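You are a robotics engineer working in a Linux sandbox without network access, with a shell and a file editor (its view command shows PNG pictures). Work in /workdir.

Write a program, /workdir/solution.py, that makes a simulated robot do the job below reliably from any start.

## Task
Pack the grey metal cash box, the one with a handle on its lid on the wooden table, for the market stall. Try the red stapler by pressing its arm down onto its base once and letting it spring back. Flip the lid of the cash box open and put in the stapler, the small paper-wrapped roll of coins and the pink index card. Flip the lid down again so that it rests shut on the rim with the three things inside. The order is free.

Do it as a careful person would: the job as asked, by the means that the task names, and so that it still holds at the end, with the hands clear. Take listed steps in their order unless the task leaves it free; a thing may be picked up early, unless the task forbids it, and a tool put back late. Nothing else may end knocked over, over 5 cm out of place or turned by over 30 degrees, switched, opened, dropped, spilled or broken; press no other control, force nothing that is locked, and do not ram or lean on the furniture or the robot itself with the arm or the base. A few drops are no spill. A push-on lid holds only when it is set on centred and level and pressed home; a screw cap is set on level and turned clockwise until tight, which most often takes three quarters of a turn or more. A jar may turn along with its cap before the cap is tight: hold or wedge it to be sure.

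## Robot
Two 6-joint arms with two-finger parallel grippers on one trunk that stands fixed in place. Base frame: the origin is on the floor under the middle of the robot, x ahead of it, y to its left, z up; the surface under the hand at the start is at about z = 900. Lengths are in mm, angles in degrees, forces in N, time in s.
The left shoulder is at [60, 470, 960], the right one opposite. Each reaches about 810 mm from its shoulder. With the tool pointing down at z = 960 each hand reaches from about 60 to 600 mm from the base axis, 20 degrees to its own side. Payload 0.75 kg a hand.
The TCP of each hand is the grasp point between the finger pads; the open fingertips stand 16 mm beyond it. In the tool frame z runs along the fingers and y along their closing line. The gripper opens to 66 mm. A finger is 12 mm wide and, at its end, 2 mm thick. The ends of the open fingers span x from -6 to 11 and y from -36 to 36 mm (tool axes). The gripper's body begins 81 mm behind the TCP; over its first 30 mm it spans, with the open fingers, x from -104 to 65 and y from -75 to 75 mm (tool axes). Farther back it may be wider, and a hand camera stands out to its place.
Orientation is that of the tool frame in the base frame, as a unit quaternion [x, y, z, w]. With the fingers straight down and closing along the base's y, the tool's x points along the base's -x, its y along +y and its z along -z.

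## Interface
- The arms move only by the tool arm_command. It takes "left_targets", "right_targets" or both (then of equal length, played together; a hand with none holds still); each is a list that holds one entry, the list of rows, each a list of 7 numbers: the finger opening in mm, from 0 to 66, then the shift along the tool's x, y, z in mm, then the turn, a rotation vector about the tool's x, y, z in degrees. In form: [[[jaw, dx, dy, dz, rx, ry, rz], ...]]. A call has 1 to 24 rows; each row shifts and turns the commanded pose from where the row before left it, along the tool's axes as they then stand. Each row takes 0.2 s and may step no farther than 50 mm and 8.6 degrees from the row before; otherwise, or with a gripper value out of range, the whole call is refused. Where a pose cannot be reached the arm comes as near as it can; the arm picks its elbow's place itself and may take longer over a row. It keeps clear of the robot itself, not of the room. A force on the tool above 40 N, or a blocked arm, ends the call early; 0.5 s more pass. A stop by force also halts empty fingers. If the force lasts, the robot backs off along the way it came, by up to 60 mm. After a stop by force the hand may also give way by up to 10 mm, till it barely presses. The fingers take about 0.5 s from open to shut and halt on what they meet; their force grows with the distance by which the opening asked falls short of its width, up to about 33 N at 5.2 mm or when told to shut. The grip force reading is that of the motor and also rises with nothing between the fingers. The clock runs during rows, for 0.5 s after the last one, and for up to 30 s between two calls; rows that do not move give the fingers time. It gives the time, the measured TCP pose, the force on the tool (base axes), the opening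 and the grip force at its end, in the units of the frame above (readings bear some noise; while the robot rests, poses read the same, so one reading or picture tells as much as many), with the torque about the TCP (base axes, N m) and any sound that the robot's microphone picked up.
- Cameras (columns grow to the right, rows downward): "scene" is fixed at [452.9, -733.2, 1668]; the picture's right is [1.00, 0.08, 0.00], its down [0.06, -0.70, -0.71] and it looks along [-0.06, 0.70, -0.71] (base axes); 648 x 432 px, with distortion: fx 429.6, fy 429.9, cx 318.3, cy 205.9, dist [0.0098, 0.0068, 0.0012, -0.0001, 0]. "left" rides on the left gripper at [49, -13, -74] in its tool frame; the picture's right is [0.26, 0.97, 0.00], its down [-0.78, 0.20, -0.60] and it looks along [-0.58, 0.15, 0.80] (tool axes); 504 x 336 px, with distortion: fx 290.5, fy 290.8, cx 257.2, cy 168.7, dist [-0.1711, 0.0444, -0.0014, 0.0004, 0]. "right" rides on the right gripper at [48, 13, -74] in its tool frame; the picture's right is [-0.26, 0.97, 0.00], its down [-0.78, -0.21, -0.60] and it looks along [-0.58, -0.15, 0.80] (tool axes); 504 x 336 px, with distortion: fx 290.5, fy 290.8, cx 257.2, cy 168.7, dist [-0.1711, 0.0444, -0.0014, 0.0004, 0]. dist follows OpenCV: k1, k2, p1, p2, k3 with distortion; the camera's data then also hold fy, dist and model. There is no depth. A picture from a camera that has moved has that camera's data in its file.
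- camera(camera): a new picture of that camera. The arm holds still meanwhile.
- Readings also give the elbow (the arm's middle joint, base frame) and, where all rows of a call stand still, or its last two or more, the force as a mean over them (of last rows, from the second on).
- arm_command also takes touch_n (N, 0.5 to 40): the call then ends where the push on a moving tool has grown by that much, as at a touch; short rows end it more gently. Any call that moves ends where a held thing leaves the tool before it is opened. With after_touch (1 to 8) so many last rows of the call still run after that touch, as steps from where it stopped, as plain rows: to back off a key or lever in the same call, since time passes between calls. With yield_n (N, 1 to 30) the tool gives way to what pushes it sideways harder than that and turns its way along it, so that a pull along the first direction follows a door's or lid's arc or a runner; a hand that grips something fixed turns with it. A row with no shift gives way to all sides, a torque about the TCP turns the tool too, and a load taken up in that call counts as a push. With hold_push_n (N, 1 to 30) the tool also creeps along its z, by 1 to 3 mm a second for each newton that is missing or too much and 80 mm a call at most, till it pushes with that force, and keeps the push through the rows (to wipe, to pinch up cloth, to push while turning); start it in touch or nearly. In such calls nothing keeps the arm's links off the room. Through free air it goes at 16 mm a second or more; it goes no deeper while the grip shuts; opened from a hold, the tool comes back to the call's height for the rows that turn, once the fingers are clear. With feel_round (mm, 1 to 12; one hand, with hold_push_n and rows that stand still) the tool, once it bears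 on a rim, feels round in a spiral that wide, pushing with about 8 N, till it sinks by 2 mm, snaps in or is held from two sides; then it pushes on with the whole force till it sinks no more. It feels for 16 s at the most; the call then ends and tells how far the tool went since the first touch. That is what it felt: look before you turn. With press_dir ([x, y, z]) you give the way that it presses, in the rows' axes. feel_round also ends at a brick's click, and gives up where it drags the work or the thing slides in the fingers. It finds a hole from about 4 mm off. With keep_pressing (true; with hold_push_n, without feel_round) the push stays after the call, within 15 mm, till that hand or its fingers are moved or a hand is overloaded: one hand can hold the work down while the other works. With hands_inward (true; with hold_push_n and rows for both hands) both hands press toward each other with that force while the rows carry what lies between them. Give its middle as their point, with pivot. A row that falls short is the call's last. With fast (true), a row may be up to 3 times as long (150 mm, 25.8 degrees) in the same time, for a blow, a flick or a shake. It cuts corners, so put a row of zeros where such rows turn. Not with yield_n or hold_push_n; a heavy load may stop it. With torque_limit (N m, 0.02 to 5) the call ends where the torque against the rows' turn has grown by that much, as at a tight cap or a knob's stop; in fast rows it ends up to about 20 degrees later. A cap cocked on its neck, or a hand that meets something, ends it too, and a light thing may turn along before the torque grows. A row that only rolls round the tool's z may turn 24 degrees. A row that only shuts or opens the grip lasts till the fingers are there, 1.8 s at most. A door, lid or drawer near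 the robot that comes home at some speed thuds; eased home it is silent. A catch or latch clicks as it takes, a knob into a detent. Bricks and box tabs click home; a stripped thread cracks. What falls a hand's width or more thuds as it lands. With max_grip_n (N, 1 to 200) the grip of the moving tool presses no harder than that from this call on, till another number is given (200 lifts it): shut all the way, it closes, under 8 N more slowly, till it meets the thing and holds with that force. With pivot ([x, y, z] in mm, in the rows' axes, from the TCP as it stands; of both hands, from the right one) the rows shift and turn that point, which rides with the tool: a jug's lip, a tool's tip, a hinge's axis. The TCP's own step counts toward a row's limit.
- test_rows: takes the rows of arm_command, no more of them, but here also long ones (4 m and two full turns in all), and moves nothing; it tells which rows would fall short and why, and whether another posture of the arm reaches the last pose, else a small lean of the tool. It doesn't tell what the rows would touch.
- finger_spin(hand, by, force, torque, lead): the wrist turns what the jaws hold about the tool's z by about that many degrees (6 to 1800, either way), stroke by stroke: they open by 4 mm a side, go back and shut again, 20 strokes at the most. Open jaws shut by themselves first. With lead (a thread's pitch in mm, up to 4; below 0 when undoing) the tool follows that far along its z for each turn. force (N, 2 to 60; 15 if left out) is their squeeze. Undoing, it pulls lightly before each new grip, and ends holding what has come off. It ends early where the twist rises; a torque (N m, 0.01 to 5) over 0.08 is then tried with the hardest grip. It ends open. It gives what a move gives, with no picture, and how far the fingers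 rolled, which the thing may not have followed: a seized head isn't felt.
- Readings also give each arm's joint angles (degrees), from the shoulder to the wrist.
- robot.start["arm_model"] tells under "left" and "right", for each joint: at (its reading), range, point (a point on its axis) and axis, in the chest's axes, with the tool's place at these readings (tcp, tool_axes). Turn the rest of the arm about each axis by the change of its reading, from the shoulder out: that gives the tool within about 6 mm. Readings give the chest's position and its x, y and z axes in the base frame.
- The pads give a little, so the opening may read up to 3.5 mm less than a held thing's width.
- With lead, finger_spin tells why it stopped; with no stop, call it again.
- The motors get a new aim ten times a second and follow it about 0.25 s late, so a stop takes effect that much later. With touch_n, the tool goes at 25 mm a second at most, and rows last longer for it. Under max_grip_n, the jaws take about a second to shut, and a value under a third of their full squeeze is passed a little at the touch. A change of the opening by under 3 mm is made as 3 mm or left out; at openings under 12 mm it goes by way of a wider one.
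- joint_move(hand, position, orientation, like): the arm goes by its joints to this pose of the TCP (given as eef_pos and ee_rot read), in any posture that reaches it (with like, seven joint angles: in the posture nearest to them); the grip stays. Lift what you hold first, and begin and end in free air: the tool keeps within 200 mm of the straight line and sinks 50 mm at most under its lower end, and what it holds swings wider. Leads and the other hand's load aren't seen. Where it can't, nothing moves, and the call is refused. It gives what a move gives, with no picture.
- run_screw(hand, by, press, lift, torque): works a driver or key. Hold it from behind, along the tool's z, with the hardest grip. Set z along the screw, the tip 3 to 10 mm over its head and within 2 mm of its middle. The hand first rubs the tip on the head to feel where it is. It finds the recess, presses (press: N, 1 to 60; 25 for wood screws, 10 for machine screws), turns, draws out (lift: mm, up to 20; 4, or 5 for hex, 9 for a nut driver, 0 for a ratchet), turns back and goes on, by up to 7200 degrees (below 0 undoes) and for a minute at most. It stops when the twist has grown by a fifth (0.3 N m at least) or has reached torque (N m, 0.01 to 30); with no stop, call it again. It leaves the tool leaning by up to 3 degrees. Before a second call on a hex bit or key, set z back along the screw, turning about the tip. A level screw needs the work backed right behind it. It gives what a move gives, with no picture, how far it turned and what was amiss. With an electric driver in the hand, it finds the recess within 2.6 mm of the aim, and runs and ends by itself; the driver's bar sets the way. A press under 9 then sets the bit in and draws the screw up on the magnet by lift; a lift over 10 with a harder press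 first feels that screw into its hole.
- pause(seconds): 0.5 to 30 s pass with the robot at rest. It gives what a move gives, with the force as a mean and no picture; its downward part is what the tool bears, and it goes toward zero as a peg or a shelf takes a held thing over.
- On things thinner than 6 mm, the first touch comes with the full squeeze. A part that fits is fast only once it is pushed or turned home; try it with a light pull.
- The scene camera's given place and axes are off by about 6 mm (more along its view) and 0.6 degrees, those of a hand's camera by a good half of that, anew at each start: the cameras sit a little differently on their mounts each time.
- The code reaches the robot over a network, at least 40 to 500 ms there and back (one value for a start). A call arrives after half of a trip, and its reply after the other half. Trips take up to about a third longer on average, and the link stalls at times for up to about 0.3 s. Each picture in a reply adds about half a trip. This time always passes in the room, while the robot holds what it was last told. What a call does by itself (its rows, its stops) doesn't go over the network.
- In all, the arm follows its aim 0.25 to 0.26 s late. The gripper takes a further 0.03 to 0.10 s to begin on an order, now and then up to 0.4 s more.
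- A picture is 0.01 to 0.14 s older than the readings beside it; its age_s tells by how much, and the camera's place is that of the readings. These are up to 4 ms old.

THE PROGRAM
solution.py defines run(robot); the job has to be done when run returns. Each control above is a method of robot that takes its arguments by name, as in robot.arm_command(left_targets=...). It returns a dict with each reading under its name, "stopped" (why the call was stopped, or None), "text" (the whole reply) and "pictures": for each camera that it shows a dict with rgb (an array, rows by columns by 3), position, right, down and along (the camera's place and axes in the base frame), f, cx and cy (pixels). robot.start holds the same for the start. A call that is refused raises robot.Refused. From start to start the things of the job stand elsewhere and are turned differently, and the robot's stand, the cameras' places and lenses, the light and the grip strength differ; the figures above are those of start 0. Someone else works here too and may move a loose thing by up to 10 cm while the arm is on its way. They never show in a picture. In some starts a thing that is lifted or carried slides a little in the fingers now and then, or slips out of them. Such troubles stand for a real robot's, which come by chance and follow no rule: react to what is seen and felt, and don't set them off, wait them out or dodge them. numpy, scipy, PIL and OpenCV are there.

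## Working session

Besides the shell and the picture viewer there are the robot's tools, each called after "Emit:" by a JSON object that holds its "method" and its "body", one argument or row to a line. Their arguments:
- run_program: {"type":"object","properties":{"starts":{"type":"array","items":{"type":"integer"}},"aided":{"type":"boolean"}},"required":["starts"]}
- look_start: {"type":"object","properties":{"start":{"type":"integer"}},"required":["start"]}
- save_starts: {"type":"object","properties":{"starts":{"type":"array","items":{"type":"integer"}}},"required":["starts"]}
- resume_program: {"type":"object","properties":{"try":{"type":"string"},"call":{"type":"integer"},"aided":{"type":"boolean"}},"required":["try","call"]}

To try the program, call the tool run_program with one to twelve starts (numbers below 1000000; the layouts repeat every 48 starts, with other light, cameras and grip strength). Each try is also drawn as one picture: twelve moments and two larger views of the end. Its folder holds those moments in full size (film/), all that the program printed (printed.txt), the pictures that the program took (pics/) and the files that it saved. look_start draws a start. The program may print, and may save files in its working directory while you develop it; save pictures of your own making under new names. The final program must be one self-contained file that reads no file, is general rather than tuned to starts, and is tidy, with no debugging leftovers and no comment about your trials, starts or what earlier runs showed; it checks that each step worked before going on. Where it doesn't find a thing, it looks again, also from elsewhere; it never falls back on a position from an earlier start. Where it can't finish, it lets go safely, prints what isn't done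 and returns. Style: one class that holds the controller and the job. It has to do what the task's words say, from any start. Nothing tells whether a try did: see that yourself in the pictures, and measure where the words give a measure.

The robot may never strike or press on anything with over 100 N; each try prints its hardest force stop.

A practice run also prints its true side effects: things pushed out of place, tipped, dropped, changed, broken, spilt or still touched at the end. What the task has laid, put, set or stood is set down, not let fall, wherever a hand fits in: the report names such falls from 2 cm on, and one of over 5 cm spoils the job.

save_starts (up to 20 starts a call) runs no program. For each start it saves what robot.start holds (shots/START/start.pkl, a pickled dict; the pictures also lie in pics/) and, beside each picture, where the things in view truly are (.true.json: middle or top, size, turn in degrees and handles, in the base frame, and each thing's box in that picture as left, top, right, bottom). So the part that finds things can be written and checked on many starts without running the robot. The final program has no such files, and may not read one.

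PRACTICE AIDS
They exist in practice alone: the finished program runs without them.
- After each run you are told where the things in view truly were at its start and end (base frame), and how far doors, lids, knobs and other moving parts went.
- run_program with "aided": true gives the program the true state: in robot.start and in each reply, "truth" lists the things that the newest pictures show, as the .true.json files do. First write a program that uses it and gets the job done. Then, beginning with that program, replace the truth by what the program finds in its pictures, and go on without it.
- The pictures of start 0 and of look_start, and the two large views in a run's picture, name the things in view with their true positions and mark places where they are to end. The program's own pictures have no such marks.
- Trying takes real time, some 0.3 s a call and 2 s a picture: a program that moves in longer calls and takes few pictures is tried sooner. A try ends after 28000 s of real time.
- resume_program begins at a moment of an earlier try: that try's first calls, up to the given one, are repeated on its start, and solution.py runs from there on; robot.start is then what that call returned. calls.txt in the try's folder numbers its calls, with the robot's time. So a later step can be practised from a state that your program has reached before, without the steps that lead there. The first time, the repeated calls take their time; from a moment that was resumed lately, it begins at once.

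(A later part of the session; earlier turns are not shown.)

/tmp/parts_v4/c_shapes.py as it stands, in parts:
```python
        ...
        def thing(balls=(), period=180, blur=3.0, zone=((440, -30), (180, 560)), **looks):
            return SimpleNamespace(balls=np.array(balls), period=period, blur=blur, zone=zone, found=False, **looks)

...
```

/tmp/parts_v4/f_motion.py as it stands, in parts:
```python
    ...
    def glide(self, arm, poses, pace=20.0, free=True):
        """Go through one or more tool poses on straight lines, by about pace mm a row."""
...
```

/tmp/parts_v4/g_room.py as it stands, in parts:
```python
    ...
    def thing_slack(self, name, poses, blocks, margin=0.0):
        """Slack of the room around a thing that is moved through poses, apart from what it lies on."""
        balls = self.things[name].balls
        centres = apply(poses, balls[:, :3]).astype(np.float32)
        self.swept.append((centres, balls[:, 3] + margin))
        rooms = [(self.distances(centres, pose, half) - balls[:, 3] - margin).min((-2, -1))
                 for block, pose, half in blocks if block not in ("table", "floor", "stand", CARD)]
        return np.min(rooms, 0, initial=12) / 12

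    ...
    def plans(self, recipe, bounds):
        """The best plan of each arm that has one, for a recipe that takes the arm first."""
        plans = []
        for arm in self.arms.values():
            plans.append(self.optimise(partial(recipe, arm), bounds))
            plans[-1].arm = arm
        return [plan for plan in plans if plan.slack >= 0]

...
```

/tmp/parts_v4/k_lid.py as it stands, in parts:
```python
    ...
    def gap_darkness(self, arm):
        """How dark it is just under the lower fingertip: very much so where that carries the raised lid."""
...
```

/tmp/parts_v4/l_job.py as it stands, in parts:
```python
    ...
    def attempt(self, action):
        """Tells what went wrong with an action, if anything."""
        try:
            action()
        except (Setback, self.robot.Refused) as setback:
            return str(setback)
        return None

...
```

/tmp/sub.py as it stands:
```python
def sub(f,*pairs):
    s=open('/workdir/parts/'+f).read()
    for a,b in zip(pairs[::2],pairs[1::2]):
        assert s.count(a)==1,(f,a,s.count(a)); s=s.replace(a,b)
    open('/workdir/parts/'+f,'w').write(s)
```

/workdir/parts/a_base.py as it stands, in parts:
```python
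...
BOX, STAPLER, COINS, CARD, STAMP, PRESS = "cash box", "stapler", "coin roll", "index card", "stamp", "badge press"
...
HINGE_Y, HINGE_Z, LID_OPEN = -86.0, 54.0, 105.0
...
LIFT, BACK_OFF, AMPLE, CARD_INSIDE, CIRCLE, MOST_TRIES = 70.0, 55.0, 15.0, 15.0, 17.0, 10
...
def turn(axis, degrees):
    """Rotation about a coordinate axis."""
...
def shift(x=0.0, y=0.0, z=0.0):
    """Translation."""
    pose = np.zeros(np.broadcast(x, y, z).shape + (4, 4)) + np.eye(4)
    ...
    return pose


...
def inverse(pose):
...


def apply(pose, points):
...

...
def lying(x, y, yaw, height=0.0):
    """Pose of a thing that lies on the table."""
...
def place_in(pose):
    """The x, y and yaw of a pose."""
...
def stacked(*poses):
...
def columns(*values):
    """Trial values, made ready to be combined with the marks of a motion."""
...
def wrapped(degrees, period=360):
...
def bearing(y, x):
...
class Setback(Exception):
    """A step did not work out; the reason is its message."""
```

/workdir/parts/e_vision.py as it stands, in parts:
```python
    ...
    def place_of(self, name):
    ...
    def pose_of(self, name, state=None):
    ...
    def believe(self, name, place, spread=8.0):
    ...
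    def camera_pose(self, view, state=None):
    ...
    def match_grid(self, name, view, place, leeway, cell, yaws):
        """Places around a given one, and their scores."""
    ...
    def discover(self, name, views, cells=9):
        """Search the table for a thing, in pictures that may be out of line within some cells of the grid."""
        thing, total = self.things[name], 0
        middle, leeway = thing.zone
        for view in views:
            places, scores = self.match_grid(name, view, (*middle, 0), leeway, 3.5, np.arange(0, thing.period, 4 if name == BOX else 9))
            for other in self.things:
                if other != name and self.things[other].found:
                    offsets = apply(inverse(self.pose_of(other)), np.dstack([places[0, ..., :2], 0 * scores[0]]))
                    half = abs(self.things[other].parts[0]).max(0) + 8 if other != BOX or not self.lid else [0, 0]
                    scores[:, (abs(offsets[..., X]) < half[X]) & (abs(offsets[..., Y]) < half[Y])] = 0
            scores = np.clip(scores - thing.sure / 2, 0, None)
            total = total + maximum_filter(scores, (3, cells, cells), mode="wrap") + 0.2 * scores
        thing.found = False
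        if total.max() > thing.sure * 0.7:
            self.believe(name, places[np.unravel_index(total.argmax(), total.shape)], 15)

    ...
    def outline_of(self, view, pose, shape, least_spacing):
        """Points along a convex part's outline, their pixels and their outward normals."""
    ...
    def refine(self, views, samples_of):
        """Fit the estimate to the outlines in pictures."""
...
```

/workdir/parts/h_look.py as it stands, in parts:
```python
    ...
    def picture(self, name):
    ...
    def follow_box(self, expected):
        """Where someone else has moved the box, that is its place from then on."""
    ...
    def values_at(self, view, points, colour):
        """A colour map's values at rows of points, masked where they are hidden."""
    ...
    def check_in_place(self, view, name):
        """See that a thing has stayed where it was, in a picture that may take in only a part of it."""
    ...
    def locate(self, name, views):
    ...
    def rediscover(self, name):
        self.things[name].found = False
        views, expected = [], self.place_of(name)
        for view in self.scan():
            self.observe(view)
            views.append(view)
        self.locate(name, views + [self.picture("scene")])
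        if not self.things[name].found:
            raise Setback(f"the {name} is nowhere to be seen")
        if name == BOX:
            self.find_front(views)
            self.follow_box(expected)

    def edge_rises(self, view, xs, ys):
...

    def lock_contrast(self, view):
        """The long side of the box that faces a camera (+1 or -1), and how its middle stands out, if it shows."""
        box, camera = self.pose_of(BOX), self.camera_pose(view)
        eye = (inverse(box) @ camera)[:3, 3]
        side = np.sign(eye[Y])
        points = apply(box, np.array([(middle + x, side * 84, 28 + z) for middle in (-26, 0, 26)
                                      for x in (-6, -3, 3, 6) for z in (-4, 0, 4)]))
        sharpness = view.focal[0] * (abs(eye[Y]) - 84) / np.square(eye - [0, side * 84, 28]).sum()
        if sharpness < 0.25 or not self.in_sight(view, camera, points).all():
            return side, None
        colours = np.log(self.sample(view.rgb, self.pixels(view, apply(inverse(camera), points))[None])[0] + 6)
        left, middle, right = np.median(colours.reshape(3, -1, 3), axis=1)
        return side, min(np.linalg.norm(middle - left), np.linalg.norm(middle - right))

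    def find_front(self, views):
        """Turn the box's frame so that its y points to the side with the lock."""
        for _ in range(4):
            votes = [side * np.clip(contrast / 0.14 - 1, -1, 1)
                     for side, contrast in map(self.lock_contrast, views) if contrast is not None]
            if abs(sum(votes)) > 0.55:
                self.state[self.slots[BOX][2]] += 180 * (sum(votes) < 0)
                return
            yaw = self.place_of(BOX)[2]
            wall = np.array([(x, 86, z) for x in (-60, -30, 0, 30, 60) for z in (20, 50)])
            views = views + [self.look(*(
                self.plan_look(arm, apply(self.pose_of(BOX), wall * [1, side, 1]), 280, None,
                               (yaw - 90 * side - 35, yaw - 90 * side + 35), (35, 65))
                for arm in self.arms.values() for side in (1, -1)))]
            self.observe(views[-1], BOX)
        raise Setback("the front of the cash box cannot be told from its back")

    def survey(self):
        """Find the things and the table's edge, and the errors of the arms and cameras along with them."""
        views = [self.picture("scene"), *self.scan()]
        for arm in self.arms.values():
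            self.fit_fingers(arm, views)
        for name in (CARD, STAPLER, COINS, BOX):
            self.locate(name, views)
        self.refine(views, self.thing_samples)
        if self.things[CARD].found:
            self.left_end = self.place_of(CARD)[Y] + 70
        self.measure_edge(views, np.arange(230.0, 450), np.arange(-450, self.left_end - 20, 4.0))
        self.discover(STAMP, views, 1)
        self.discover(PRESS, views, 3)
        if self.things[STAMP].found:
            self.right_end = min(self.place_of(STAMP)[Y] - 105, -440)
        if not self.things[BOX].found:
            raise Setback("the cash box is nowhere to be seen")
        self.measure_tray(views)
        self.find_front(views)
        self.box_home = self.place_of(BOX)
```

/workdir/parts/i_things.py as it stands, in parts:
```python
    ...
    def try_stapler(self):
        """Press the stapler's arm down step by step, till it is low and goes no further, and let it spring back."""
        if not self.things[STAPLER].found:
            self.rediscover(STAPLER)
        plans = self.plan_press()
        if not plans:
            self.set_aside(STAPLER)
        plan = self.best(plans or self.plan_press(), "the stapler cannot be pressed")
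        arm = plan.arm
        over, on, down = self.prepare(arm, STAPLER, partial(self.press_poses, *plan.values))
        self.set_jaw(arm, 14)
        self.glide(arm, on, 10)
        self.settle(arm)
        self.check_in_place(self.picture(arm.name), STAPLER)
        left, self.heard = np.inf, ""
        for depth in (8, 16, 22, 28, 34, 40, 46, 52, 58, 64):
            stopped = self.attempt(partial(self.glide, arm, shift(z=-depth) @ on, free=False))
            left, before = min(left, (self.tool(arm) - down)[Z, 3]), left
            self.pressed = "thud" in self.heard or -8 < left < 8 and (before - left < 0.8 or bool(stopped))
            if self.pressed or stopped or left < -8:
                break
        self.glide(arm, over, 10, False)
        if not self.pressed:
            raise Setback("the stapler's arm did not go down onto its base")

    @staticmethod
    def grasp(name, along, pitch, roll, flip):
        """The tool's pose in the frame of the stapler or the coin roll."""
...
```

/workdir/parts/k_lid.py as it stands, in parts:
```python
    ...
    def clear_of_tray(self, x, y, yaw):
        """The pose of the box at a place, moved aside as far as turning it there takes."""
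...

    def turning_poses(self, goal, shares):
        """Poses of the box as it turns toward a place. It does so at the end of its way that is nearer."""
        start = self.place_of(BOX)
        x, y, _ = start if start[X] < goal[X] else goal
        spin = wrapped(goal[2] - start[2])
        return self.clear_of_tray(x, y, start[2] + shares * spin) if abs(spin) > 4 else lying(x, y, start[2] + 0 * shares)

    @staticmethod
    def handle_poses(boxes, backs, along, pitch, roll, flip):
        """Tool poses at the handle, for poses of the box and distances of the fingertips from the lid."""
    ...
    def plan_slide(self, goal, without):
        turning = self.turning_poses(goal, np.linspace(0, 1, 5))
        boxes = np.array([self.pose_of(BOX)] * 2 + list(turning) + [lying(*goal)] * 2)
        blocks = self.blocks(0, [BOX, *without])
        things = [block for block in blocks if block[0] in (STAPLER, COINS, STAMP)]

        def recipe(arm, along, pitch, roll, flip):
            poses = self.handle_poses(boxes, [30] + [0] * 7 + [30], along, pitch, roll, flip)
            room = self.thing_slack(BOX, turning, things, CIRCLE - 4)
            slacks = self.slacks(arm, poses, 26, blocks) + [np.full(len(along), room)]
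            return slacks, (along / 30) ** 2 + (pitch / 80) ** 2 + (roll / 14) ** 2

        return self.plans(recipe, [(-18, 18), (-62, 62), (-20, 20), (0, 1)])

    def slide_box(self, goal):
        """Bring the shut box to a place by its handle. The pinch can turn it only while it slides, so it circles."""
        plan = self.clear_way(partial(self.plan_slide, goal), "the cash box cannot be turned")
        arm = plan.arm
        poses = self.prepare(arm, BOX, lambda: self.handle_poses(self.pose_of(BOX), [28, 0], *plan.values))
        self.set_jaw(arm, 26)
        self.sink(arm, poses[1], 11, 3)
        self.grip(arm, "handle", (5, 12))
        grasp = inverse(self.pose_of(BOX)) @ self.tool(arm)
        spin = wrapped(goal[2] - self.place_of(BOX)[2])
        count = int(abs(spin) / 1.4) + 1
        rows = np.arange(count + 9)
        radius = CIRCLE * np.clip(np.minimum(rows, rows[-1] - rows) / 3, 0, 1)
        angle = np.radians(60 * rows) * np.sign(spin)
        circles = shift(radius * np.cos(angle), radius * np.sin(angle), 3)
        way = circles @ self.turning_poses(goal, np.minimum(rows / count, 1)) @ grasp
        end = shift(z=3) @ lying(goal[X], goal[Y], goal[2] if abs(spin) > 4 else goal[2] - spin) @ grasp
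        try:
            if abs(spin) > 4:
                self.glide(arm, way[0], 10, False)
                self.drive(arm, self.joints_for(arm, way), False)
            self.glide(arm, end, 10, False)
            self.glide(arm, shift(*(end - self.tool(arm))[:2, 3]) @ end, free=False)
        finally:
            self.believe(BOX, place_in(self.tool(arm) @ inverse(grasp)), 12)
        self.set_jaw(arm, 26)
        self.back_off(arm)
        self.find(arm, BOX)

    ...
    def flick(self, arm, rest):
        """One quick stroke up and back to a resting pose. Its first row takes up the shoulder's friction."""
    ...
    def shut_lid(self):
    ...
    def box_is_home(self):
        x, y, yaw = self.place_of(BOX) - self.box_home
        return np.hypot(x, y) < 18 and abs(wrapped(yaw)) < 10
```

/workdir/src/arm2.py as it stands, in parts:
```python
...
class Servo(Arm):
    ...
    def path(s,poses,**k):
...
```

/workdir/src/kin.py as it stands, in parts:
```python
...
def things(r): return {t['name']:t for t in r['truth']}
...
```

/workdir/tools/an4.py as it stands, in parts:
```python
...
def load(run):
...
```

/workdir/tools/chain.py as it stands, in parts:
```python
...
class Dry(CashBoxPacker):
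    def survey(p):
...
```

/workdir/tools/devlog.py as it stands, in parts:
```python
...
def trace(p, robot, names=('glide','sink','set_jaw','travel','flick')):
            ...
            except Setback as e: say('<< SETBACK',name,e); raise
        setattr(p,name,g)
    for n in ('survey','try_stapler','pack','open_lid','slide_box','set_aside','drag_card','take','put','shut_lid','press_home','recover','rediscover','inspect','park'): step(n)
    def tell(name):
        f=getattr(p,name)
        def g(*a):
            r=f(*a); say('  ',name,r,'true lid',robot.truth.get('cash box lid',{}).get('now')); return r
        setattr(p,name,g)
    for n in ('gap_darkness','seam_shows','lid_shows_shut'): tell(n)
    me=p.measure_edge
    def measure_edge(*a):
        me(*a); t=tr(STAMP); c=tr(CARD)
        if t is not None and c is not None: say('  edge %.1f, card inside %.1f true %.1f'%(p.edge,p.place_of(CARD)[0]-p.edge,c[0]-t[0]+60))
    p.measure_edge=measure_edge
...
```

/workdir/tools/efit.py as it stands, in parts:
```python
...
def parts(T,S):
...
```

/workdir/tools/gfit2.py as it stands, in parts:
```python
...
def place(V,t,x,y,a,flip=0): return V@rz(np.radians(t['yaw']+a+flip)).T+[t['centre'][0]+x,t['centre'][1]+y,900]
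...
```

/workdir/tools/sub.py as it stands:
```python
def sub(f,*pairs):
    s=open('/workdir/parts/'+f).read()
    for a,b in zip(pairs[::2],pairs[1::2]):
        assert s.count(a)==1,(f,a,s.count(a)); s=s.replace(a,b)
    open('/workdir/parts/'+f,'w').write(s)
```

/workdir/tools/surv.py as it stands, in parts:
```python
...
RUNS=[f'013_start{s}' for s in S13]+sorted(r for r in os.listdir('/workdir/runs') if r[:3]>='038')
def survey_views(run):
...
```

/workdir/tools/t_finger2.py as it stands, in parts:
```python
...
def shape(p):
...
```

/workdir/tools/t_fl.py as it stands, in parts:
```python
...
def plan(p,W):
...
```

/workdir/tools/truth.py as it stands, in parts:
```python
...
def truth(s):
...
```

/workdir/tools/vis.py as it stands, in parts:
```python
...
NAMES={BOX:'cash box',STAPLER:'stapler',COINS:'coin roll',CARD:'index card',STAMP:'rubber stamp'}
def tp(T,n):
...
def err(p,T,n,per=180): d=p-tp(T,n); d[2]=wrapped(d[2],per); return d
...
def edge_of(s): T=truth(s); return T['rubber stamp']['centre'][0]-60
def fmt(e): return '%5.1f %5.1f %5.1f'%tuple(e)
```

```bash
cd /workdir/tools && cat > /tmp/f.py <<'E'
import pickle,numpy as np,warnings; warnings.simplefilter('ignore')
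D=pickle.load(open('/tmp/front.pkl','rb')); xs=np.arange(-106,107.,2); last=None; R={}
for run,i,side,el,dist,dev in D:
    lip,h=dev[abs(xs)<31],dev[abs(abs(xs)-69)<17]
    if min(np.isfinite(lip).sum(),np.isfinite(h).sum())<12 or np.isfinite(dev).mean()<.7: continue
    a,b=np.nanmedian(lip),np.nanmedian(h); R.setdefault(run,[]).append((i,side,el,side*(a-b)/(a+b)))
for run,v in R.items(): print(run[:3],run[9:],'%.2f |'%sum(x[3] for x in v),' '.join('%d%s%d:%.2f'%(i,'FB'[s<0],el,x) for i,s,el,x in v))
E
python3 /tmp/f.py
```

```text
013 0 1.29 | 0B59:0.59 4B87:0.70
013 7 4.23 | 0F66:0.79 1B27:0.76 2B38:0.63 3F41:0.63 4F43:0.63 5F57:0.79
013 39 2.91 | 0F67:0.72 1F35:0.64 2F45:0.85 5B44:0.70
013 12 1.38 | 1B60:0.79 2B63:0.58
013 36 1.41 | 2B53:0.59 5F50:0.82
013 38 1.96 | 3F37:0.66 4F38:0.54 5F58:0.76
013 25 2.84 | 0B68:0.71 1B33:0.63 4B44:0.71 5B49:0.79
013 18 1.99 | 0B86:0.57 1B72:0.84 2B92:0.58
013 44 1.87 | 0F78:0.48 4F74:0.61 5F59:0.78
013 22 -0.56 | 0B83:0.14 4F93:-0.42 5F82:-0.28
013 17 3.17 | 0B70:0.64 1B36:0.59 2B51:0.57 4F37:0.61 5F53:0.78
013 35 1.82 | 0F67:0.75 3F74:0.27 4F51:0.80
038 11 2.03 | 0F48:0.81 4F61:0.67 5F71:0.55
038 15 1.24 | 3F63:0.55 4F69:0.69
038 43 1.97 | 0F54:0.73 4F73:0.61 5F74:0.64
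038 7 2.75 | 0F66:0.80 2B49:0.77 3F64:0.58 4F68:0.26 5F80:0.34
039 0 2.27 | 0B59:0.56 1F25:0.73 3B82:0.44 4B86:0.53
039 12 1.97 | 3B63:0.78 4B78:0.55 5B87:0.63
039 15 1.26 | 3F63:0.54 4F69:0.73
039 17 3.55 | 0B70:0.63 1B42:0.63 2B60:0.75 4F58:0.84 5F63:0.69
039 22 1.02 | 0B83:0.16 2F38:0.86
039 25 2.71 | 0B68:0.71 2B48:0.47 4B62:0.80 5B59:0.73
039 3 1.26 | 0F48:0.81 5F68:0.45
039 36 2.00 | 2B61:0.56 4F46:0.79 5F66:0.65
039 39 3.63 | 0F67:0.72 1F55:0.81 2F64:0.75 4B43:0.64 5B55:0.72
039 43 1.97 | 0F54:0.73 4F75:0.64 5F75:0.61
039 44 2.53 | 0F78:0.41 1F45:0.75 4F51:0.76 5F58:0.61
039 9 3.23 | 0B69:0.62 2F54:0.78 3B39:0.51 4B50:0.69 5B69:0.64
```

```bash
cd /workdir/tools && python3 - <<'E'
from sub import sub
s=open('/workdir/parts/h_look.py').read()
a=s.index('    def lock_contrast'); b=s.index('            yaw = self.place_of(BOX)[2]\n')
s=s[:a]+'''    def front_vote(self, view):
        """Above 0 if the box's y points to its front: the seam has the lip in its middle there, and no hinges."""
        eye = (inverse(self.pose_of(BOX)) @ self.camera_pose(view))[:3, 3]
        side, elevation = np.sign(eye[Y]), bearing(eye[Z] - HINGE_Z, abs(eye[Y]) + HINGE_Y)
        strip = self.pose_of(BOX) @ turn(Z, 90 - 90 * side) @ shift(0, -HINGE_Y, HINGE_Z + 1) @ turn(X, elevation)
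        xs, zs = np.arange(-106.0, 107, 2), np.arange(-7.0, 8)
        light = self.values_at(view, apply(strip, np.stack(np.broadcast_arrays(xs, 0, zs[:, None]), -1)), "light")
        if elevation > 76 or light.count() < 0.75 * light.size:
            return 0.0
        light = light - light.mean(0)
        unlike = abs(light - np.ma.median(light, 1)[:, None]).mean(0)
        lip, hinges = np.ma.median(unlike[abs(xs) < 31]), np.ma.median(unlike[abs(abs(xs) - 69) < 17])
        return side * (lip - hinges) / (lip + hinges + 1e-6)

    def find_front(self, views):
        """Turn the box's frame so that its y points to the side with the lip."""
        for _ in range(4):
            votes = sum(map(self.front_vote, views))
            if abs(votes) > 0.9:
                self.state[self.slots[BOX][2]] += 180 * (votes < 0)
                return
'''+s[b:]
open('/workdir/parts/h_look.py','w').write(s)
sub('h_look.py',
'wall = np.array([(x, 86, z) for x in (-60, -30, 0, 30, 60) for z in (20, 50)])','wall = np.array([(x, 88, z) for x in np.linspace(-105, 105, 7) for z in (44, 64)])',
'[1, side, 1]), 280, None,','[1, side, 1]), 300, None,',
'''        if name == BOX:
            self.find_front(views)
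            self.follow_box(expected)
''','''        if name == STAPLER:
            self.find_nose(views)
        if name == BOX:
            self.follow_box(expected)

    def red_within(self, view):
        """By how many pixels the stapler's outline in a picture is more than half red."""
        pose = inverse(self.camera_pose(view)) @ self.pose_of(STAPLER)
        outline, mask = self.outline_of(view, pose, self.things[STAPLER].parts[0], 2), np.zeros_like(view.hidden)
        if outline is not None:
            cv2.fillPoly(mask, [np.round(16 * outline[1]).astype(np.int32)], 1.0, shift=4)
        return (mask * (view.maps["red"] - 0.5) * (1 - view.hidden)).sum()

    def find_nose(self, views):
        """Fit the stapler to pictures both ways round, and keep the way that fills its outlines better."""
        state, covariance, states, fills = self.state, self.covariance, [], []
        for spin in (0, 180):
            self.state, self.covariance = state.copy(), covariance.copy()
            self.believe(STAPLER, self.place_of(STAPLER) + [0, 0, spin], 5)
            self.refine(views, self.thing_samples)
            states.append(self.state)
            fills.append([self.red_within(view) for view in views])
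        gain = np.diff(fills, axis=0) / (np.abs(fills).sum(0) + 50)
        self.state, self.covariance = states[int(gain.sum() > 0)], covariance
''',
'''        self.locate(name, views + [self.picture("scene")])
''','''        views.append(self.picture("scene"))
        self.locate(name, views)
''',
'''        if self.things[CARD].found:
            self.left_end''','''        if self.things[STAPLER].found:
            self.find_nose(views)
        if self.things[CARD].found:
            self.left_end''')
sub('e_vision.py','''        middle, leeway = thing.zone
        for view in views:
            places, scores = self.match_grid(name, view, (*middle, 0), leeway, 3.5, np.arange(0, thing.period, 4 if name == BOX else 9))
''','''        middle, leeway = thing.zone
        yaws = np.arange(-thing.period / 2, thing.period / 2, 4 if name == BOX else 9)
        for view in views:
            places, scores = self.match_grid(name, view, (*middle, self.place_of(name)[2]), leeway, 3.5, yaws)
''')
sub('i_things.py','''            if self.pressed or stopped or left < -8:
                break
        self.glide(arm, over, 10, False)
        if not self.pressed:
''','''            if self.pressed or stopped or left < -8:
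                break
        if self.pressed and not stopped:
            self.attempt(partial(self.glide, arm, shift(z=-depth - 3) @ on, free=False))
        self.glide(arm, over, 10, False)
        if not self.pressed:
            self.rediscover(STAPLER)
''')
E
sed -i "s/('gap_darkness','seam_shows'/('seam_shows'/" devlog.py; cat t_sur.py; cat allchain.sh short.sh; cat chain*.py | head -80
```

```text
from vis import *
for s in S13:
    p,allv=load(f'013_start{s}'); T=truth(s); views=[allv[i] for i in(0,1,2,4,5,6)]; out='%2d'%s
    p.picture=lambda n:views[0]; p.scan=lambda:views[1:]; p.plan_look=lambda *a:0; p.look=lambda *a:allv[7]
    try: p.survey()
    except Setback as e: out+=' '+str(e)[:12]
    e1=p.edge-edge_of(s)-err(p.place_of(CARD),T,CARD)[0]
    print(out,'edge %.1f'%e1,'|',' | '.join(fmt(err(p.place_of(n),T,n,360 if n in(BOX,STAPLER) else 180)) for n in (STAMP,PRESS)),p.things[STAMP].found,p.things[PRESS].found)
#!/bin/bash
cd /workdir; export OMP_NUM_THREADS=1
printf '%s\n' "$@" | xargs -P2 -n1 timeout 400 python3 tools/chain.py > /tmp/chain.txt 2>&1; sort -n /tmp/chain.txt
sed -E 's/ (lid|turn|stand):[lr][01]\.[0-9]//g; s/ put:[lr][0-9.]+//g; s/ press:[lr]0\.[0-9]//; s/ (drag|pinch|pull):[lr]0\.[0-9]//g'
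# kinematic run of the whole job with perfect perception
from plib import *
from fake import Fake
class Dry(CashBoxPacker):
    def survey(p):
        T=truth(p.s)
        for n in p.things: p.believe(n,tp(T,n))
        p.edge=edge_of(p.s); p.left_end=p.place_of(CARD)[1]+70
        p.tray_side=p.spots(BOX)[:,1].max()+12+p.tray; p.box_home=p.place_of(BOX); p.right_end=min(p.place_of(STAMP)[1]-105,-440)
    def picture(p,name): return SimpleNamespace(name=name)
    def observe(p,view,wanted=None): return True
    def inspect(p,arm=None): return None
    def seam_shows(p,view): return True
    def gap_darkness(p,arm): return 1
    def measure_edge(p,*a): pass
    def find(p,arm,name,near=None): pass
    def rediscover(p,name): raise Setback('lost '+name)
    def grip(p,arm,name,w): p.set_jaw(arm,0)
    def holds(p,arm): return True
    def sink(p,arm,pose,most,lag=5): p.glide(arm,pose,free=False); return True
    def drive(p,arm,path,free=True):
        p.send(arm,p.tool_at(arm,np.array(path))); arm.goal=path[-1]
    def try_stapler(p):
        try: super().try_stapler()
        except Setback as e:
            if 'did not go' not in str(e): raise
        p.pressed=True
    def shut_lid(p): super().shut_lid(); p.latched=True
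    def best(p,plans,complaint=''):
        q=CashBoxPacker.best(plans,complaint)
        if hasattr(q,'arm'): p.ev.append('%s:%s%.1f'%(KEY.get(complaint.split(' cannot')[-1].split(' for ')[0],complaint),q.arm.name[0],q.cost))
        return q
    def attempt(p,action):
        try: action()
        except Setback as e:
            import traceback; tb=[f.name for f in traceback.extract_tb(e.__traceback__)]
            if 'way' in str(e): p.ev.append('['+'>'.join(tb[-4:])+']')
            return str(e)
    def set_aside(p,name,*a): p.ev.append('ASIDE(%s)'%name[:4]); super().set_aside(name,*a)
    def slide_box(p,goal): p.ev.append('MOVE(%d,%d,%d)'%tuple(wrapped(goal-p.place_of(BOX)))); super().slide_box(goal)
KEY={'':'stand',' be pressed':'press','the lid is out of reach':'lid',' be turned':'turn',' be slid to a good place':'drag',' be taken from where it lies':'pinch',' be brought into the box':'pack',' be put into the box':'put','there is no other place':'stage','the open lid is out of reach':'pull'}
if __name__=='__main__':
    import vis; vis.MOST_TRIES=2
    for s in map(int,sys.argv[1:]):
        t=time.time(); p=Dry(Fake(s)); p.s=s; p.ev=[]; p.tray=23
        import builtins; pr=builtins.print; builtins.print=lambda *a,**k:(p.ev.append('<<'+a[0].split(': ')[-1]+'>>'),setattr(p,'steps_left',lambda:[]) if sum('<<' in e for e in p.ev)>1 else 0)
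        try: p.work()
        finally: builtins.print=pr
        print(s,'%ds'%(time.time()-t),' '.join(p.ev),flush=True)
```

```bash
cd /workdir/tools && python3 - <<'E'
from sub import sub
sub('k_lid.py',
'''    def turning_poses(self, goal, shares):
        """Poses of the box as it turns toward a place. It does so at the end of its way that is nearer."""
        start = self.place_of(BOX)
        x, y, _ = start if start[X] < goal[X] else goal
        spin = wrapped(goal[2] - start[2])
        return self.clear_of_tray(x, y, start[2] + shares * spin) if abs(spin) > 4 else lying(x, y, start[2] + 0 * shares)
''','''    def spin_toward(self, goal):
        """How far to turn the box on its way to a place. A slight turn is left out."""
        spin = wrapped(goal[2] - self.place_of(BOX)[2])
        return spin * (abs(spin) > 6)

    def turning_poses(self, goal, shares, ahead, aside):
        """Poses of the box as it turns toward a place. It does so close to the nearer end of its way."""
        start, spin = self.place_of(BOX), self.spin_toward(goal)
        (x, y, _), (ahead, aside) = start if start[X] < goal[X] else goal, columns(ahead, aside)
        return (self.clear_of_tray if spin else lying)(x + ahead, y + aside, start[2] + shares * spin)
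''',
'''        turning = self.turning_poses(goal, np.linspace(0, 1, 5))
        boxes = np.array([self.pose_of(BOX)] * 2 + list(turning) + [lying(*goal)] * 2)
        blocks = self.blocks(0, [BOX, *without])
        things = [block for block in blocks if block[0] in (STAPLER, COINS, STAMP)]

        def recipe(arm, along, pitch, roll, flip):
            poses = self.handle_poses(boxes, [30] + [0] * 7 + [30], along, pitch, roll, flip)
            room = self.thing_slack(BOX, turning, things, CIRCLE - 4)
            slacks = self.slacks(arm, poses, 26, blocks) + [np.full(len(along), room)]
            return slacks, (along / 30) ** 2 + (pitch / 80) ** 2 + (roll / 14) ** 2

        return self.plans(recipe, [(-18, 18), (-62, 62), (-20, 20), (0, 1)])
''','''        blocks, turned = self.blocks(0, [BOX, *without]), bool(self.spin_toward(goal))
        things = [block for block in blocks if block[0] in (STAPLER, COINS) or block[0] == STAMP and turned]

        def recipe(arm, along, pitch, roll, flip, ahead, aside):
            turning = self.turning_poses(goal, np.linspace(0, 1, 5), ahead, aside)
            boxes = stacked(*[self.pose_of(BOX)] * 2, *np.moveaxis(turning, 1, 0), *[lying(*goal)] * 2)
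            poses = self.handle_poses(boxes, [30] + [0] * 7 + [30], along, pitch, roll, flip)
            slacks = self.slacks(arm, poses, 26, blocks) + [self.thing_slack(BOX, turning, things, turned * (CIRCLE - 4)),
                                                            (turning[:, 0, X, 3] - self.edge - 75) / AMPLE]
            return slacks, np.square([along / 30, pitch / 80, roll / 14, ahead / 45, aside / 45]).sum(0)

        offsets = turned * np.array([(-70, 0), (-40, 40)])
        return self.plans(recipe, [(-18, 18), (-62, 62), (-20, 20), (0, 1), *offsets])
''',
'[28, 0], *plan.values))','[28, 0], *plan.values[:4]))',
'''        spin = wrapped(goal[2] - self.place_of(BOX)[2])
        count''','''        spin = self.spin_toward(goal)
        count''',
'np.minimum(rows / count, 1)) @ grasp','np.minimum(rows / count, 1), *plan.values[4:]) @ grasp',
'goal[2] if abs(spin) > 4 else goal[2] - spin)','self.place_of(BOX)[2] + spin)',
'            if abs(spin) > 4:\n','            if spin:\n',
'np.hypot(x, y) < 18 and abs(wrapped(yaw)) < 10','np.hypot(x, y) < 30 and abs(wrapped(yaw)) < 16')
E
python3 - <<'E'
s=open('/workdir/tools/chain.py').read()
s=s.replace("    def gap_darkness(p,arm): return 1\n","    def check_in_place(p,*a): pass\n    def flick(p,arm,rest):\n        super().flick(arm,rest); p.believe(BOX,place_in(p.pose_of(BOX)@shift(0,-8)@turn(Z,p.random.normal(0,3))))\n")
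s=s.replace("def shut_lid(p): super().shut_lid(); p.latched=True","def shut_lid(p): super().shut_lid(); p.latched=True; p.believe(BOX,p.place_of(BOX)+p.random.normal(0,[8,8,3]))")
open('/workdir/tools/chain.py','w').write(s)
E
cat > t_sur2.py <<'E'
from surv import *
for run in RUNS[int(sys.argv[1])::2]:
    p,views,T=survey_views(run); out=run; n=[0]
    def look(*a): n[0]+=1; raise Setback('more looks')
    p.picture=lambda n:views[0]; p.scan=lambda:views[1:]; p.plan_look=lambda *a:0; p.look=look; t=time.time()
    try: p.survey()
    except Setback as e: out+=' '+str(e)[:12]
    print(out,'%.0fs'%(time.time()-t),' | '.join(fmt(err(p.place_of(n),T,n,360 if n in(BOX,STAPLER) else 180)) for n in (BOX,STAPLER,COINS,STAMP)),flush=True)
E
export OMP_NUM_THREADS=1; python3 t_sur2.py 0 > /tmp/a.txt 2>&1 & python3 t_sur2.py 1 > /tmp/b.txt 2>&1; wait; cat /tmp/a.txt /tmp/b.txt | sort
```

```text
013_start0 more looks 4s   2.8   5.3   0.1 |   1.9   5.2   0.5 |   3.0   3.5  -0.8 |  14.0   3.0   0.0
013_start12 4s  -5.2   3.2   0.5 |  -8.0   0.3  -0.2 |  -4.5   1.5   1.8 |   3.5  -2.5   9.0
013_start17 4s  -1.6  -3.4  -0.5 |  -1.4  -3.1  -1.1 |  -1.8  -0.3  -3.0 |   6.0   2.5   9.0
013_start18 more looks 4s   2.4  -3.6  -0.1 |   4.1  -2.6  -0.5 |  -0.8  -5.6   2.2 |   7.0  -2.5   0.0
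013_start22 more looks 4s  -2.1  -0.6  -0.0 |  -2.3  -2.2   0.7 |  -2.5  -0.9  -1.1 |   3.5   8.0  18.0
013_start25 4s  -1.1  -4.6   0.4 |  -1.9  -4.0  -0.1 |  -3.6  -5.1   1.2 | -16.0  -9.0  -9.0
013_start35 4s  -4.0   2.4  -0.0 |  -4.4   2.4  -0.3 |  -2.7   0.1  -0.0 |   2.5   3.0  18.0
013_start36 4s   1.0  -5.1  -0.5 |   2.5  -5.5  -0.3 |   1.0  -7.6  -1.3 |   3.5 -11.5   0.0
013_start38 4s  -3.4   1.4   0.5 |  -3.3  -1.3   0.9 |  -1.6  -3.9  -1.1 |  -7.0  -7.0  27.0
013_start39 4s  -1.4   0.1   0.6 |  -2.1  -1.4   0.7 |   0.1   0.9  -0.4 |   5.0  -4.0   0.0
013_start44 4s   0.4   0.6   0.3 |  -1.2  -0.2  -0.5 |  -0.8  -1.3   1.0 |   8.5  -0.5  -9.0
013_start7 4s  -6.2  -2.3  -0.4 |  -5.7  -2.8   0.1 |  -5.8  -3.8   0.2 |   2.5   2.0 -81.0
038_start11 4s  -4.9   3.5   0.6 |  -5.4   2.4   0.1 |  -7.1   2.9   1.6 | -15.0   9.0 -18.0
038_start15 4s   0.8   0.9   0.6 |  -0.9  -0.2   0.7 |  -0.3  -1.2   1.5 |   7.0   5.0 -27.0
038_start43 4s  -6.5  -3.5  -0.3 |  -5.4  -2.7   0.1 |  -7.5  -1.9  -0.5 |   0.0  -5.5   0.0
038_start7 4s  -4.2   0.2  -0.3 |  -4.0   1.6   0.0 |  -4.7  -0.2   0.2 | -11.5   5.5   9.0
039_start0 more looks 4s   1.6   5.6   0.4 |   0.4   5.1   0.9 |   2.5   3.1  -0.4 |  10.5   6.5  27.0
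039_start12 more looks 4s  -1.5  -1.4  -0.3 |  -1.1  -1.3  -0.7 |  -4.1  -5.4  -0.3 |   3.5   1.0  18.0
039_start15 4s  -0.8  -0.3   0.6 |  -2.4  -1.3   0.7 |  -2.0  -2.4   2.0 |   7.0   5.0 -18.0
039_start17 4s  -4.5  -3.2  -0.6 |  -3.0  -2.9  -0.9 |  -4.4   1.6  -2.2 |  -1.0  -1.0   9.0
039_start22 more looks 4s  -0.9  -0.4  -0.2 |  -0.6  -2.1   0.7 |  -0.6  -0.1  -0.7 |   3.5  -6.0   9.0
039_start25 4s  -0.6  -0.9   0.5 |  -1.6  -0.9   0.6 |  -3.4  -1.6   0.6 |  -9.0   5.0   9.0
039_start3 4s   2.7   1.5   0.4 |   1.1   0.4   0.3 |   0.6   0.8   0.0 |   9.5   0.0   0.0
039_start36 4s   1.2  -1.6  -0.3 |   0.8  -1.2   0.1 |   0.3  -3.3  -1.0 |   0.0 -11.5 -27.0
039_start39 4s  -1.5   0.0   0.7 |  -2.5  -1.4   0.6 |  -0.4   1.0   0.4 |   8.5   3.0   0.0
039_start43 4s  -6.1  -4.5  -0.4 |  -5.2  -3.3   0.0 |  -7.3  -2.5  -0.8 |   0.0  -5.5   0.0
039_start44 4s   1.2   2.4   0.5 |  -1.0   1.2  -0.1 |  -1.4   0.8   1.7 | -16.0  20.5  72.0
039_start9 4s   1.2   1.5   0.1 |  -0.0   0.2   0.3 |  -0.9  -1.8   0.6 |   7.0   4.5  18.0
```

```bash
cd /workdir && sh tools/allchain.sh $(seq 0 23) | sh tools/short.sh
```

```text
0 1s <<lost stapler.>> press:l0.3 <<lost stapler.>>
1 1s <<lost stapler.>> press:l0.0 <<lost stapler.>>
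2 0s <<lost stapler.>> press:l0.0 <<lost stapler.>>
3 0s <<lost stapler.>> press:l0.0 <<lost stapler.>>
4 1s <<lost stapler.>> press:l0.2 <<lost stapler.>>
5 1s <<lost stapler.>> press:l0.5 <<lost stapler.>>
6 1s <<lost stapler.>> press:l0.3 <<lost stapler.>>
7 0s <<lost stapler.>> press:r0.1 <<lost stapler.>>
8 1s <<lost stapler.>> press:l0.3 <<lost stapler.>>
9 1s <<lost stapler.>> press:l0.0 <<lost stapler.>>
10 1s <<lost stapler.>> press:l0.2 <<lost stapler.>>
11 0s <<lost stapler.>> press:r0.1 <<lost stapler.>>
12 1s <<lost stapler.>> press:l0.2 <<lost stapler.>>
13 1s <<lost stapler.>> press:l0.6 <<lost stapler.>>
14 1s press:l1.7 <<lost stapler.>> press:l1.7 <<lost stapler.>>
15 1s <<lost stapler.>> press:l0.5 <<lost stapler.>>
16 1s <<lost stapler.>> press:l0.1 <<lost stapler.>>
17 0s <<lost stapler.>> press:l0.0 <<lost stapler.>>
18 0s <<lost stapler.>> press:l0.0 <<lost stapler.>>
19 1s <<lost stapler.>> press:l0.1 <<lost stapler.>>
20 1s <<lost stapler.>> press:l0.0 <<lost stapler.>>
21 0s <<lost stapler.>> press:r0.1 <<lost stapler.>>
22 0s <<lost stapler.>> press:r0.0 <<lost stapler.>>
23 0s <<lost stapler.>> press:r0.0 <<lost stapler.>>
```

```bash
cd /workdir && sh tools/allchain.sh $(seq 24 47) | sh tools/short.sh
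```

```text
24 1s <<lost stapler.>> press:l0.5 <<lost stapler.>>
25 0s <<lost stapler.>> press:l0.9 <<lost stapler.>>
26 0s <<lost stapler.>> press:l0.0 <<lost stapler.>>
27 1s <<lost stapler.>> press:l0.1 <<lost stapler.>>
28 1s <<lost stapler.>> press:l0.0 <<lost stapler.>>
29 1s <<lost stapler.>> press:l0.1 <<lost stapler.>>
30 1s <<lost stapler.>> press:l0.8 <<lost stapler.>>
31 1s <<lost stapler.>> press:l0.6 <<lost stapler.>>
32 1s <<lost stapler.>> press:l0.0 <<lost stapler.>>
33 0s <<lost stapler.>> press:r0.1 <<lost stapler.>>
34 0s <<lost stapler.>> press:r0.2 <<lost stapler.>>
35 1s <<lost stapler.>> press:l0.5 <<lost stapler.>>
36 1s <<lost stapler.>> press:l0.0 <<lost stapler.>>
37 0s <<lost stapler.>> press:r0.5 <<lost stapler.>>
38 1s <<lost stapler.>> press:l0.0 <<lost stapler.>>
39 0s <<lost stapler.>> press:l0.0 <<lost stapler.>>
40 1s <<lost stapler.>> press:l0.0 <<lost stapler.>>
41 1s <<lost stapler.>> press:l0.0 <<lost stapler.>>
42 0s <<lost stapler.>> press:l0.0 <<lost stapler.>>
43 1s <<lost stapler.>> press:l0.4 <<lost stapler.>>
44 0s <<lost stapler.>> press:l0.0 <<lost stapler.>>
45 1s <<lost stapler.>> press:l0.7 <<lost stapler.>>
46 1s <<lost stapler.>> press:l0.0 <<lost stapler.>>
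47 0s <<lost stapler.>> press:r0.0 <<lost stapler.>>
```

```bash
cd /workdir && sed -i "s/if 'did not go' not in str(e): raise/if 'lost' not in str(e): raise/" tools/chain.py && sh tools/allchain.sh $(seq 0 23) | sh tools/short.sh
```

```text
         ~~~~~~^^
         ~~~~~~^^
         ~~~~~~^^
         ~~~~~~^^
    return _wrapfunc(a, 'reshape', shape, order=order)
    return _wrapfunc(a, 'reshape', shape, order=order)
    return bound(*args, **kwds)
    return bound(*args, **kwds)
    try: action()
    try: action()
    try: p.work()
    try: p.work()
  File "/workdir/tools/chain.py", line 36, in attempt
  File "/workdir/tools/chain.py", line 36, in attempt
  File "/workdir/tools/chain.py", line 49, in <module>
  File "/workdir/tools/chain.py", line 49, in <module>
  File "<string>", line 1462, in easiest
  File "<string>", line 1462, in easiest
  File "<string>", line 1642, in plan_slide
  File "<string>", line 1642, in plan_slide
  File "<string>", line 1730, in make_room
  File "<string>", line 1730, in make_room
  File "<string>", line 1756, in open_lid
  File "<string>", line 1756, in open_lid
  File "<string>", line 1918, in work
  File "<string>", line 1918, in work
  File "<string>", line 959, in optimise
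  File "<string>", line 959, in optimise
  File "<string>", line 977, in plans
  File "<string>", line 977, in plans
0 17s ASIDE(stap) stage:l1.1 MOVE(-13,-30,36) pack:r0.1 pack:r0.0 MOVE(-2,32,-36)
Traceback (most recent call last):
Traceback (most recent call last):
ValueError: cannot reshape array of size 1 into shape (1500,newaxis)
ValueError: cannot reshape array of size 1 into shape (1500,newaxis)
2 23s ASIDE(coin) stage:l0.3 MOVE(-52,-36,-77) pack:l0.5 pack:l0.3 MOVE(46,27,75)
4 18s ASIDE(stap) stage:l1.3 MOVE(-35,-23,45) pack:r0.2 pack:r0.4 MOVE(29,35,-40)
5 22s turn:r3.0 ASIDE(stap) stage:l0.8 stage:r0.8 MOVE(-48,8,-22) turn:r3.0 pack:r0.3 pack:r0.3 MOVE(31,1,26) turn:r3.0
6 16s ASIDE(stap) stage:l0.6 pack:r1.3 pack:r0.5 pull:r1.8
7 14s pack:r4.9 pack:r5.8 pull:r4.9
8 19s ASIDE(stap) stage:r0.6 ASIDE(coin) stage:r0.1 MOVE(-33,-1,-65) pack:r0.0 pack:r0.0 MOVE(25,0,62)
9 15s MOVE(-41,-23,69) drag:l1.4 pack:r0.2 pack:r0.5 MOVE(28,33,-65)
10 16s ASIDE(stap) stage:l0.5 pack:r0.3 pack:r0.3
11 11s pack:r0.5 pack:r0.3
12 25s ASIDE(stap) stage:l0.0 stage:r0.8 ASIDE(coin) stage:r0.0 MOVE(-36,-4,-62) pack:r0.0 pack:r0.0 MOVE(51,-7,63)
13 26s ASIDE(stap) stage:r3.5 ASIDE(coin) stage:r0.1 stage:r0.9 MOVE(-24,0,-60) pack:r0.0 pack:r0.0 MOVE(32,-2,62)
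14 17s press:l1.7 ASIDE(coin) stage:r0.2 MOVE(-31,-40,45) pack:r0.2 pack:r0.5 MOVE(20,42,-48)
15 13s pack:r0.0 pack:r0.8
16 14s MOVE(-20,-28,40) pack:r0.2 pack:r0.1 MOVE(7,46,-35)
17 22s ASIDE(coin) stage:r1.2 MOVE(12,-18,-85) pack:r0.9 pack:l0.2 MOVE(-37,13,85)
18 24s ASIDE(coin) stage:r0.3 stage:l1.1 MOVE(0,3,80) pack:l0.1 pack:l0.1 MOVE(4,11,-83)
19 24s ASIDE(stap) stage:l0.0 stage:r1.4 ASIDE(coin) stage:r0.0 MOVE(-39,-4,-75) pack:r0.0 pack:r0.0 MOVE(61,-7,84)
20 19s ASIDE(coin) stage:r0.2 stand:l2.2 pack:r0.2 pack:l1.9 pull:r3.8
21 14s MOVE(-14,-29,37) pack:r0.1 pack:r0.2 MOVE(6,27,-35)
22 16s MOVE(-24,-22,44) pack:r0.2 pack:r0.0 MOVE(27,28,-43)
23 20s ASIDE(stap) stage:r0.0 ASIDE(coin) stage:r0.0 MOVE(-44,-29,45) pack:r0.1 pack:r0.0 MOVE(40,43,-47)
```

```bash
cd /workdir && sh tools/allchain.sh $(seq 24 47) | sh tools/short.sh
```

```text
                                                                                               ~~~~~~~~~~~~~~~~~^^^^^^
         ~~~~~~^^
         ~~~~~~^^
    def slide_box(p,goal): p.ev.append('MOVE(%d,%d,%d)'%tuple(wrapped(goal-p.place_of(BOX)))); super().slide_box(goal)
    return _wrapfunc(a, 'reshape', shape, order=order)
    return bound(*args, **kwds)
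    try: action()
    try: p.work()
  File "/workdir/tools/chain.py", line 36, in attempt
  File "/workdir/tools/chain.py", line 42, in slide_box
  File "/workdir/tools/chain.py", line 49, in <module>
  File "<string>", line 1460, in easiest
  File "<string>", line 1471, in clear_way
  File "<string>", line 1642, in plan_slide
  File "<string>", line 1646, in slide_box
  File "<string>", line 1918, in work
  File "<string>", line 959, in optimise
  File "<string>", line 977, in plans
Traceback (most recent call last):
ValueError: cannot reshape array of size 1 into shape (1500,newaxis)
24 18s pack:r0.1 ASIDE(stap) <<there is no other place for the stapler.>> ASIDE(stap) <<there is no other place for the stapler.>>
25 24s ASIDE(stap) stage:l1.1 stage:r0.7 ASIDE(coin) stage:r0.0 MOVE(-56,-5,-72) pack:r0.1 pack:r0.1 MOVE(59,0,77)
26 20s turn:r2.7 ASIDE(stap) stage:l4.5 ASIDE(coin) stage:r0.1 MOVE(-50,-9,-19) turn:r3.1 pack:r2.2 pack:r0.5 MOVE(36,24,22) turn:r2.7
27 25s turn:r2.9 ASIDE(stap) stage:l4.2 ASIDE(coin) stage:r0.0 MOVE(-62,-14,-13) turn:r3.2 pack:r0.5 pack:r0.3 MOVE(48,6,12) turn:r2.9
28 22s ASIDE(stap) stage:l0.6 stage:r1.2 ASIDE(coin) stage:r0.2 pack:r0.6 pack:r0.4
29 16s ASIDE(stap) stage:l0.8 pack:r2.3 pack:r0.3
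30 18s ASIDE(coin) stage:r0.0 MOVE(22,-40,49) pack:r0.0 pack:r0.8 MOVE(-36,47,-54)
31 21s ASIDE(stap) stage:r0.1 ASIDE(coin) stage:r0.0 MOVE(-38,-4,-70) pack:r0.0 pack:r0.0 MOVE(39,-22,68)
32 17s ASIDE(stap) stage:l0.4 pack:r0.8 pack:r0.5
33 15s pack:r0.7 pack:r0.6 pull:r1.0
34 15s pack:r0.6 pack:r0.3
35 15s ASIDE(stap) stage:l0.9 pack:r0.4 pack:r0.4
36 19s MOVE(22,-10,-49) pack:r0.2 pack:l0.4 MOVE(-34,-6,50)
37 20s ASIDE(stap) stage:r0.7 MOVE(-44,-8,-74) pack:r0.2 pack:r0.1 MOVE(57,-13,68)
38 17s ASIDE(stap) stage:l0.4 pack:r0.6 pack:r0.4 pull:r1.3
39 34s ASIDE(stap) stage:l0.0 stage:l4.2 ASIDE(coin) stage:r4.4 stage:l4.3 ASIDE(stap) stage:l0.5 pack:l1.8 pack:l0.5 pull:l4.1
40 14s pack:r0.2 pack:l1.9
41 28s ASIDE(stap) stage:l0.0 stage:r0.7 ASIDE(coin) stage:r0.1 MOVE(-45,7,-68) pack:r0.1 pack:r0.1 MOVE(31,-9,76)
43 13s pack:r0.3 pack:r0.8
44 20s ASIDE(stap) stage:l1.4 ASIDE(coin) stage:r0.2 MOVE(-47,4,-17) pack:r0.7 pack:r0.4 MOVE(37,-3,24)
45 20s ASIDE(stap) stage:l0.3 MOVE(-54,-16,-16) pack:r0.5 pack:r0.3 MOVE(61,5,24)
46 15s MOVE(-54,-42,50) stand:l3.1 pack:r0.4 pack:l3.1 MOVE(37,44,-47)
47 14s MOVE(-36,-29,50) pack:r0.0 pack:r0.1 MOVE(27,32,-49)
```

```bash
cd /workdir/tools && python3 - <<'E'
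from sub import sub
sub('g_room.py','''        return np.min(rooms, 0, initial=12) / 12''','''        return np.min(rooms + [np.full(centres.shape[:-3], 12)], 0) / 12''')
E
cd ..; cat tools/cwhy.py; sh tools/allchain.sh 1 3 42 24 | sh tools/short.sh; python3 - <<'E'
import sys; sys.path.insert(0,'/workdir/tools')
from vis import *
T=truth(24)
for n in NAMES: print(n,tp(T,n))
print(edge_of(24))
E
ls shots/24/pics
```

```text
# chain with a top view and the reasons at the first failing planner
from chain import *
import vis; vis.MOST_TRIES=1
def top(p,extra=(),name='x'):
    im=np.full((480,1000,3),255,np.uint8); px=lambda P:np.round(np.c_[500-P[:,1],740-P[:,0]]).astype(np.int32)
    for balls in extra:
        for b in balls:
            if b[2]-b[3]<TABLE+60: cv2.circle(im,tuple(px(b[None])[0].tolist()),int(b[3]),(255,220,200),1)
    for n,pose,h in p.blocks(p.lid):
        c=apply(pose,np.array([(x,y,z) for x in(-1,1) for y in(-1,1) for z in(-1,1)])*h)
        cv2.polylines(im,[cv2.convexHull(px(c))],True,{STAPLER:(0,0,255),COINS:(0,140,255),CARD:(255,0,255),'lid':(0,160,0)}.get(n,(60,60,60)),1)
    cv2.putText(im,name,(5,25),0,0.8,(0,0,0),2); return im
ims=[]
class W(Dry):
    def plan_staging(p,name,na,nb,nbl,avoid):
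        r=super().plan_staging(name,na,nb,nbl,avoid)
        if not r:
            print(p.s,name,'next',na.name,np.array(nb)[:,1]); why(p,lambda:Dry.plan_staging(p,name,na,nb,nbl,avoid)); p.im=top(p,avoid,str(p.s))
            for n,pose,h in nbl:
                if n in('lid',BOX): cv2.polylines(p.im,[cv2.convexHull(np.round(np.c_[500,740]-apply(pose,np.array([(x,y,z) for x in(-1,1) for y in(-1,1) for z in(-1,1)])*h)[:,[1,0]]).astype(np.int32))],True,(200,0,0),1)
            if avoid: p.keep=p.im
        return r
    def plan_packing(p,name,take=True,put=True):
        r=super().plan_packing(name,take,put)
        if not r and not take: print(p.s,'put',name); why(p,lambda:Dry.plan_packing(p,name,take,put)); p.keep=top(p,(),str(p.s))
        return r
    def recover(p): p.steps_left=lambda:[]
for s in map(int,sys.argv[1:]):
    p=W(Fake(s)); p.s=s; p.ev=[]; p.tray=23; p.keep=None; p.work(); print(s,' '.join(p.ev)); ims.append(top(p,(),str(s)) if p.keep is None else p.keep)
mm(ims,cols=2,scale=0.7)
1 25s ASIDE(stap) stage:l0.8 MOVE(-47,31,4) pack:r1.6 pack:l0.3 MOVE(40,-13,-9)
3 27s ASIDE(coin) stage:r0.8 MOVE(-50,-16,-4) pack:r0.1 ASIDE(stap) stage:l0.6 pack:r0.5 MOVE(29,10,-5)
24 19s pack:r0.1 ASIDE(stap) <<there is no other place for the stapler.>> ASIDE(stap) <<there is no other place for the stapler.>>
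42 29s ASIDE(stap) stage:l0.3 ASIDE(coin) stage:r1.3 ASIDE(stap) stage:l0.3 pack:r3.3 pack:l0.5 MOVE(26,21,-4)
cash box [490. -78. 177.]
stapler [434. 117. 318.]
coin roll [ 410. -239.  207.]
index card [437. 279. 344.]
stamp [ 400. -330.  270.]
340.0
000_left.json
000_left.png
000_left.true.json
000_right.json
000_right.png
000_right.true.json
000_scene.json
000_scene.png
000_scene.true.json
```

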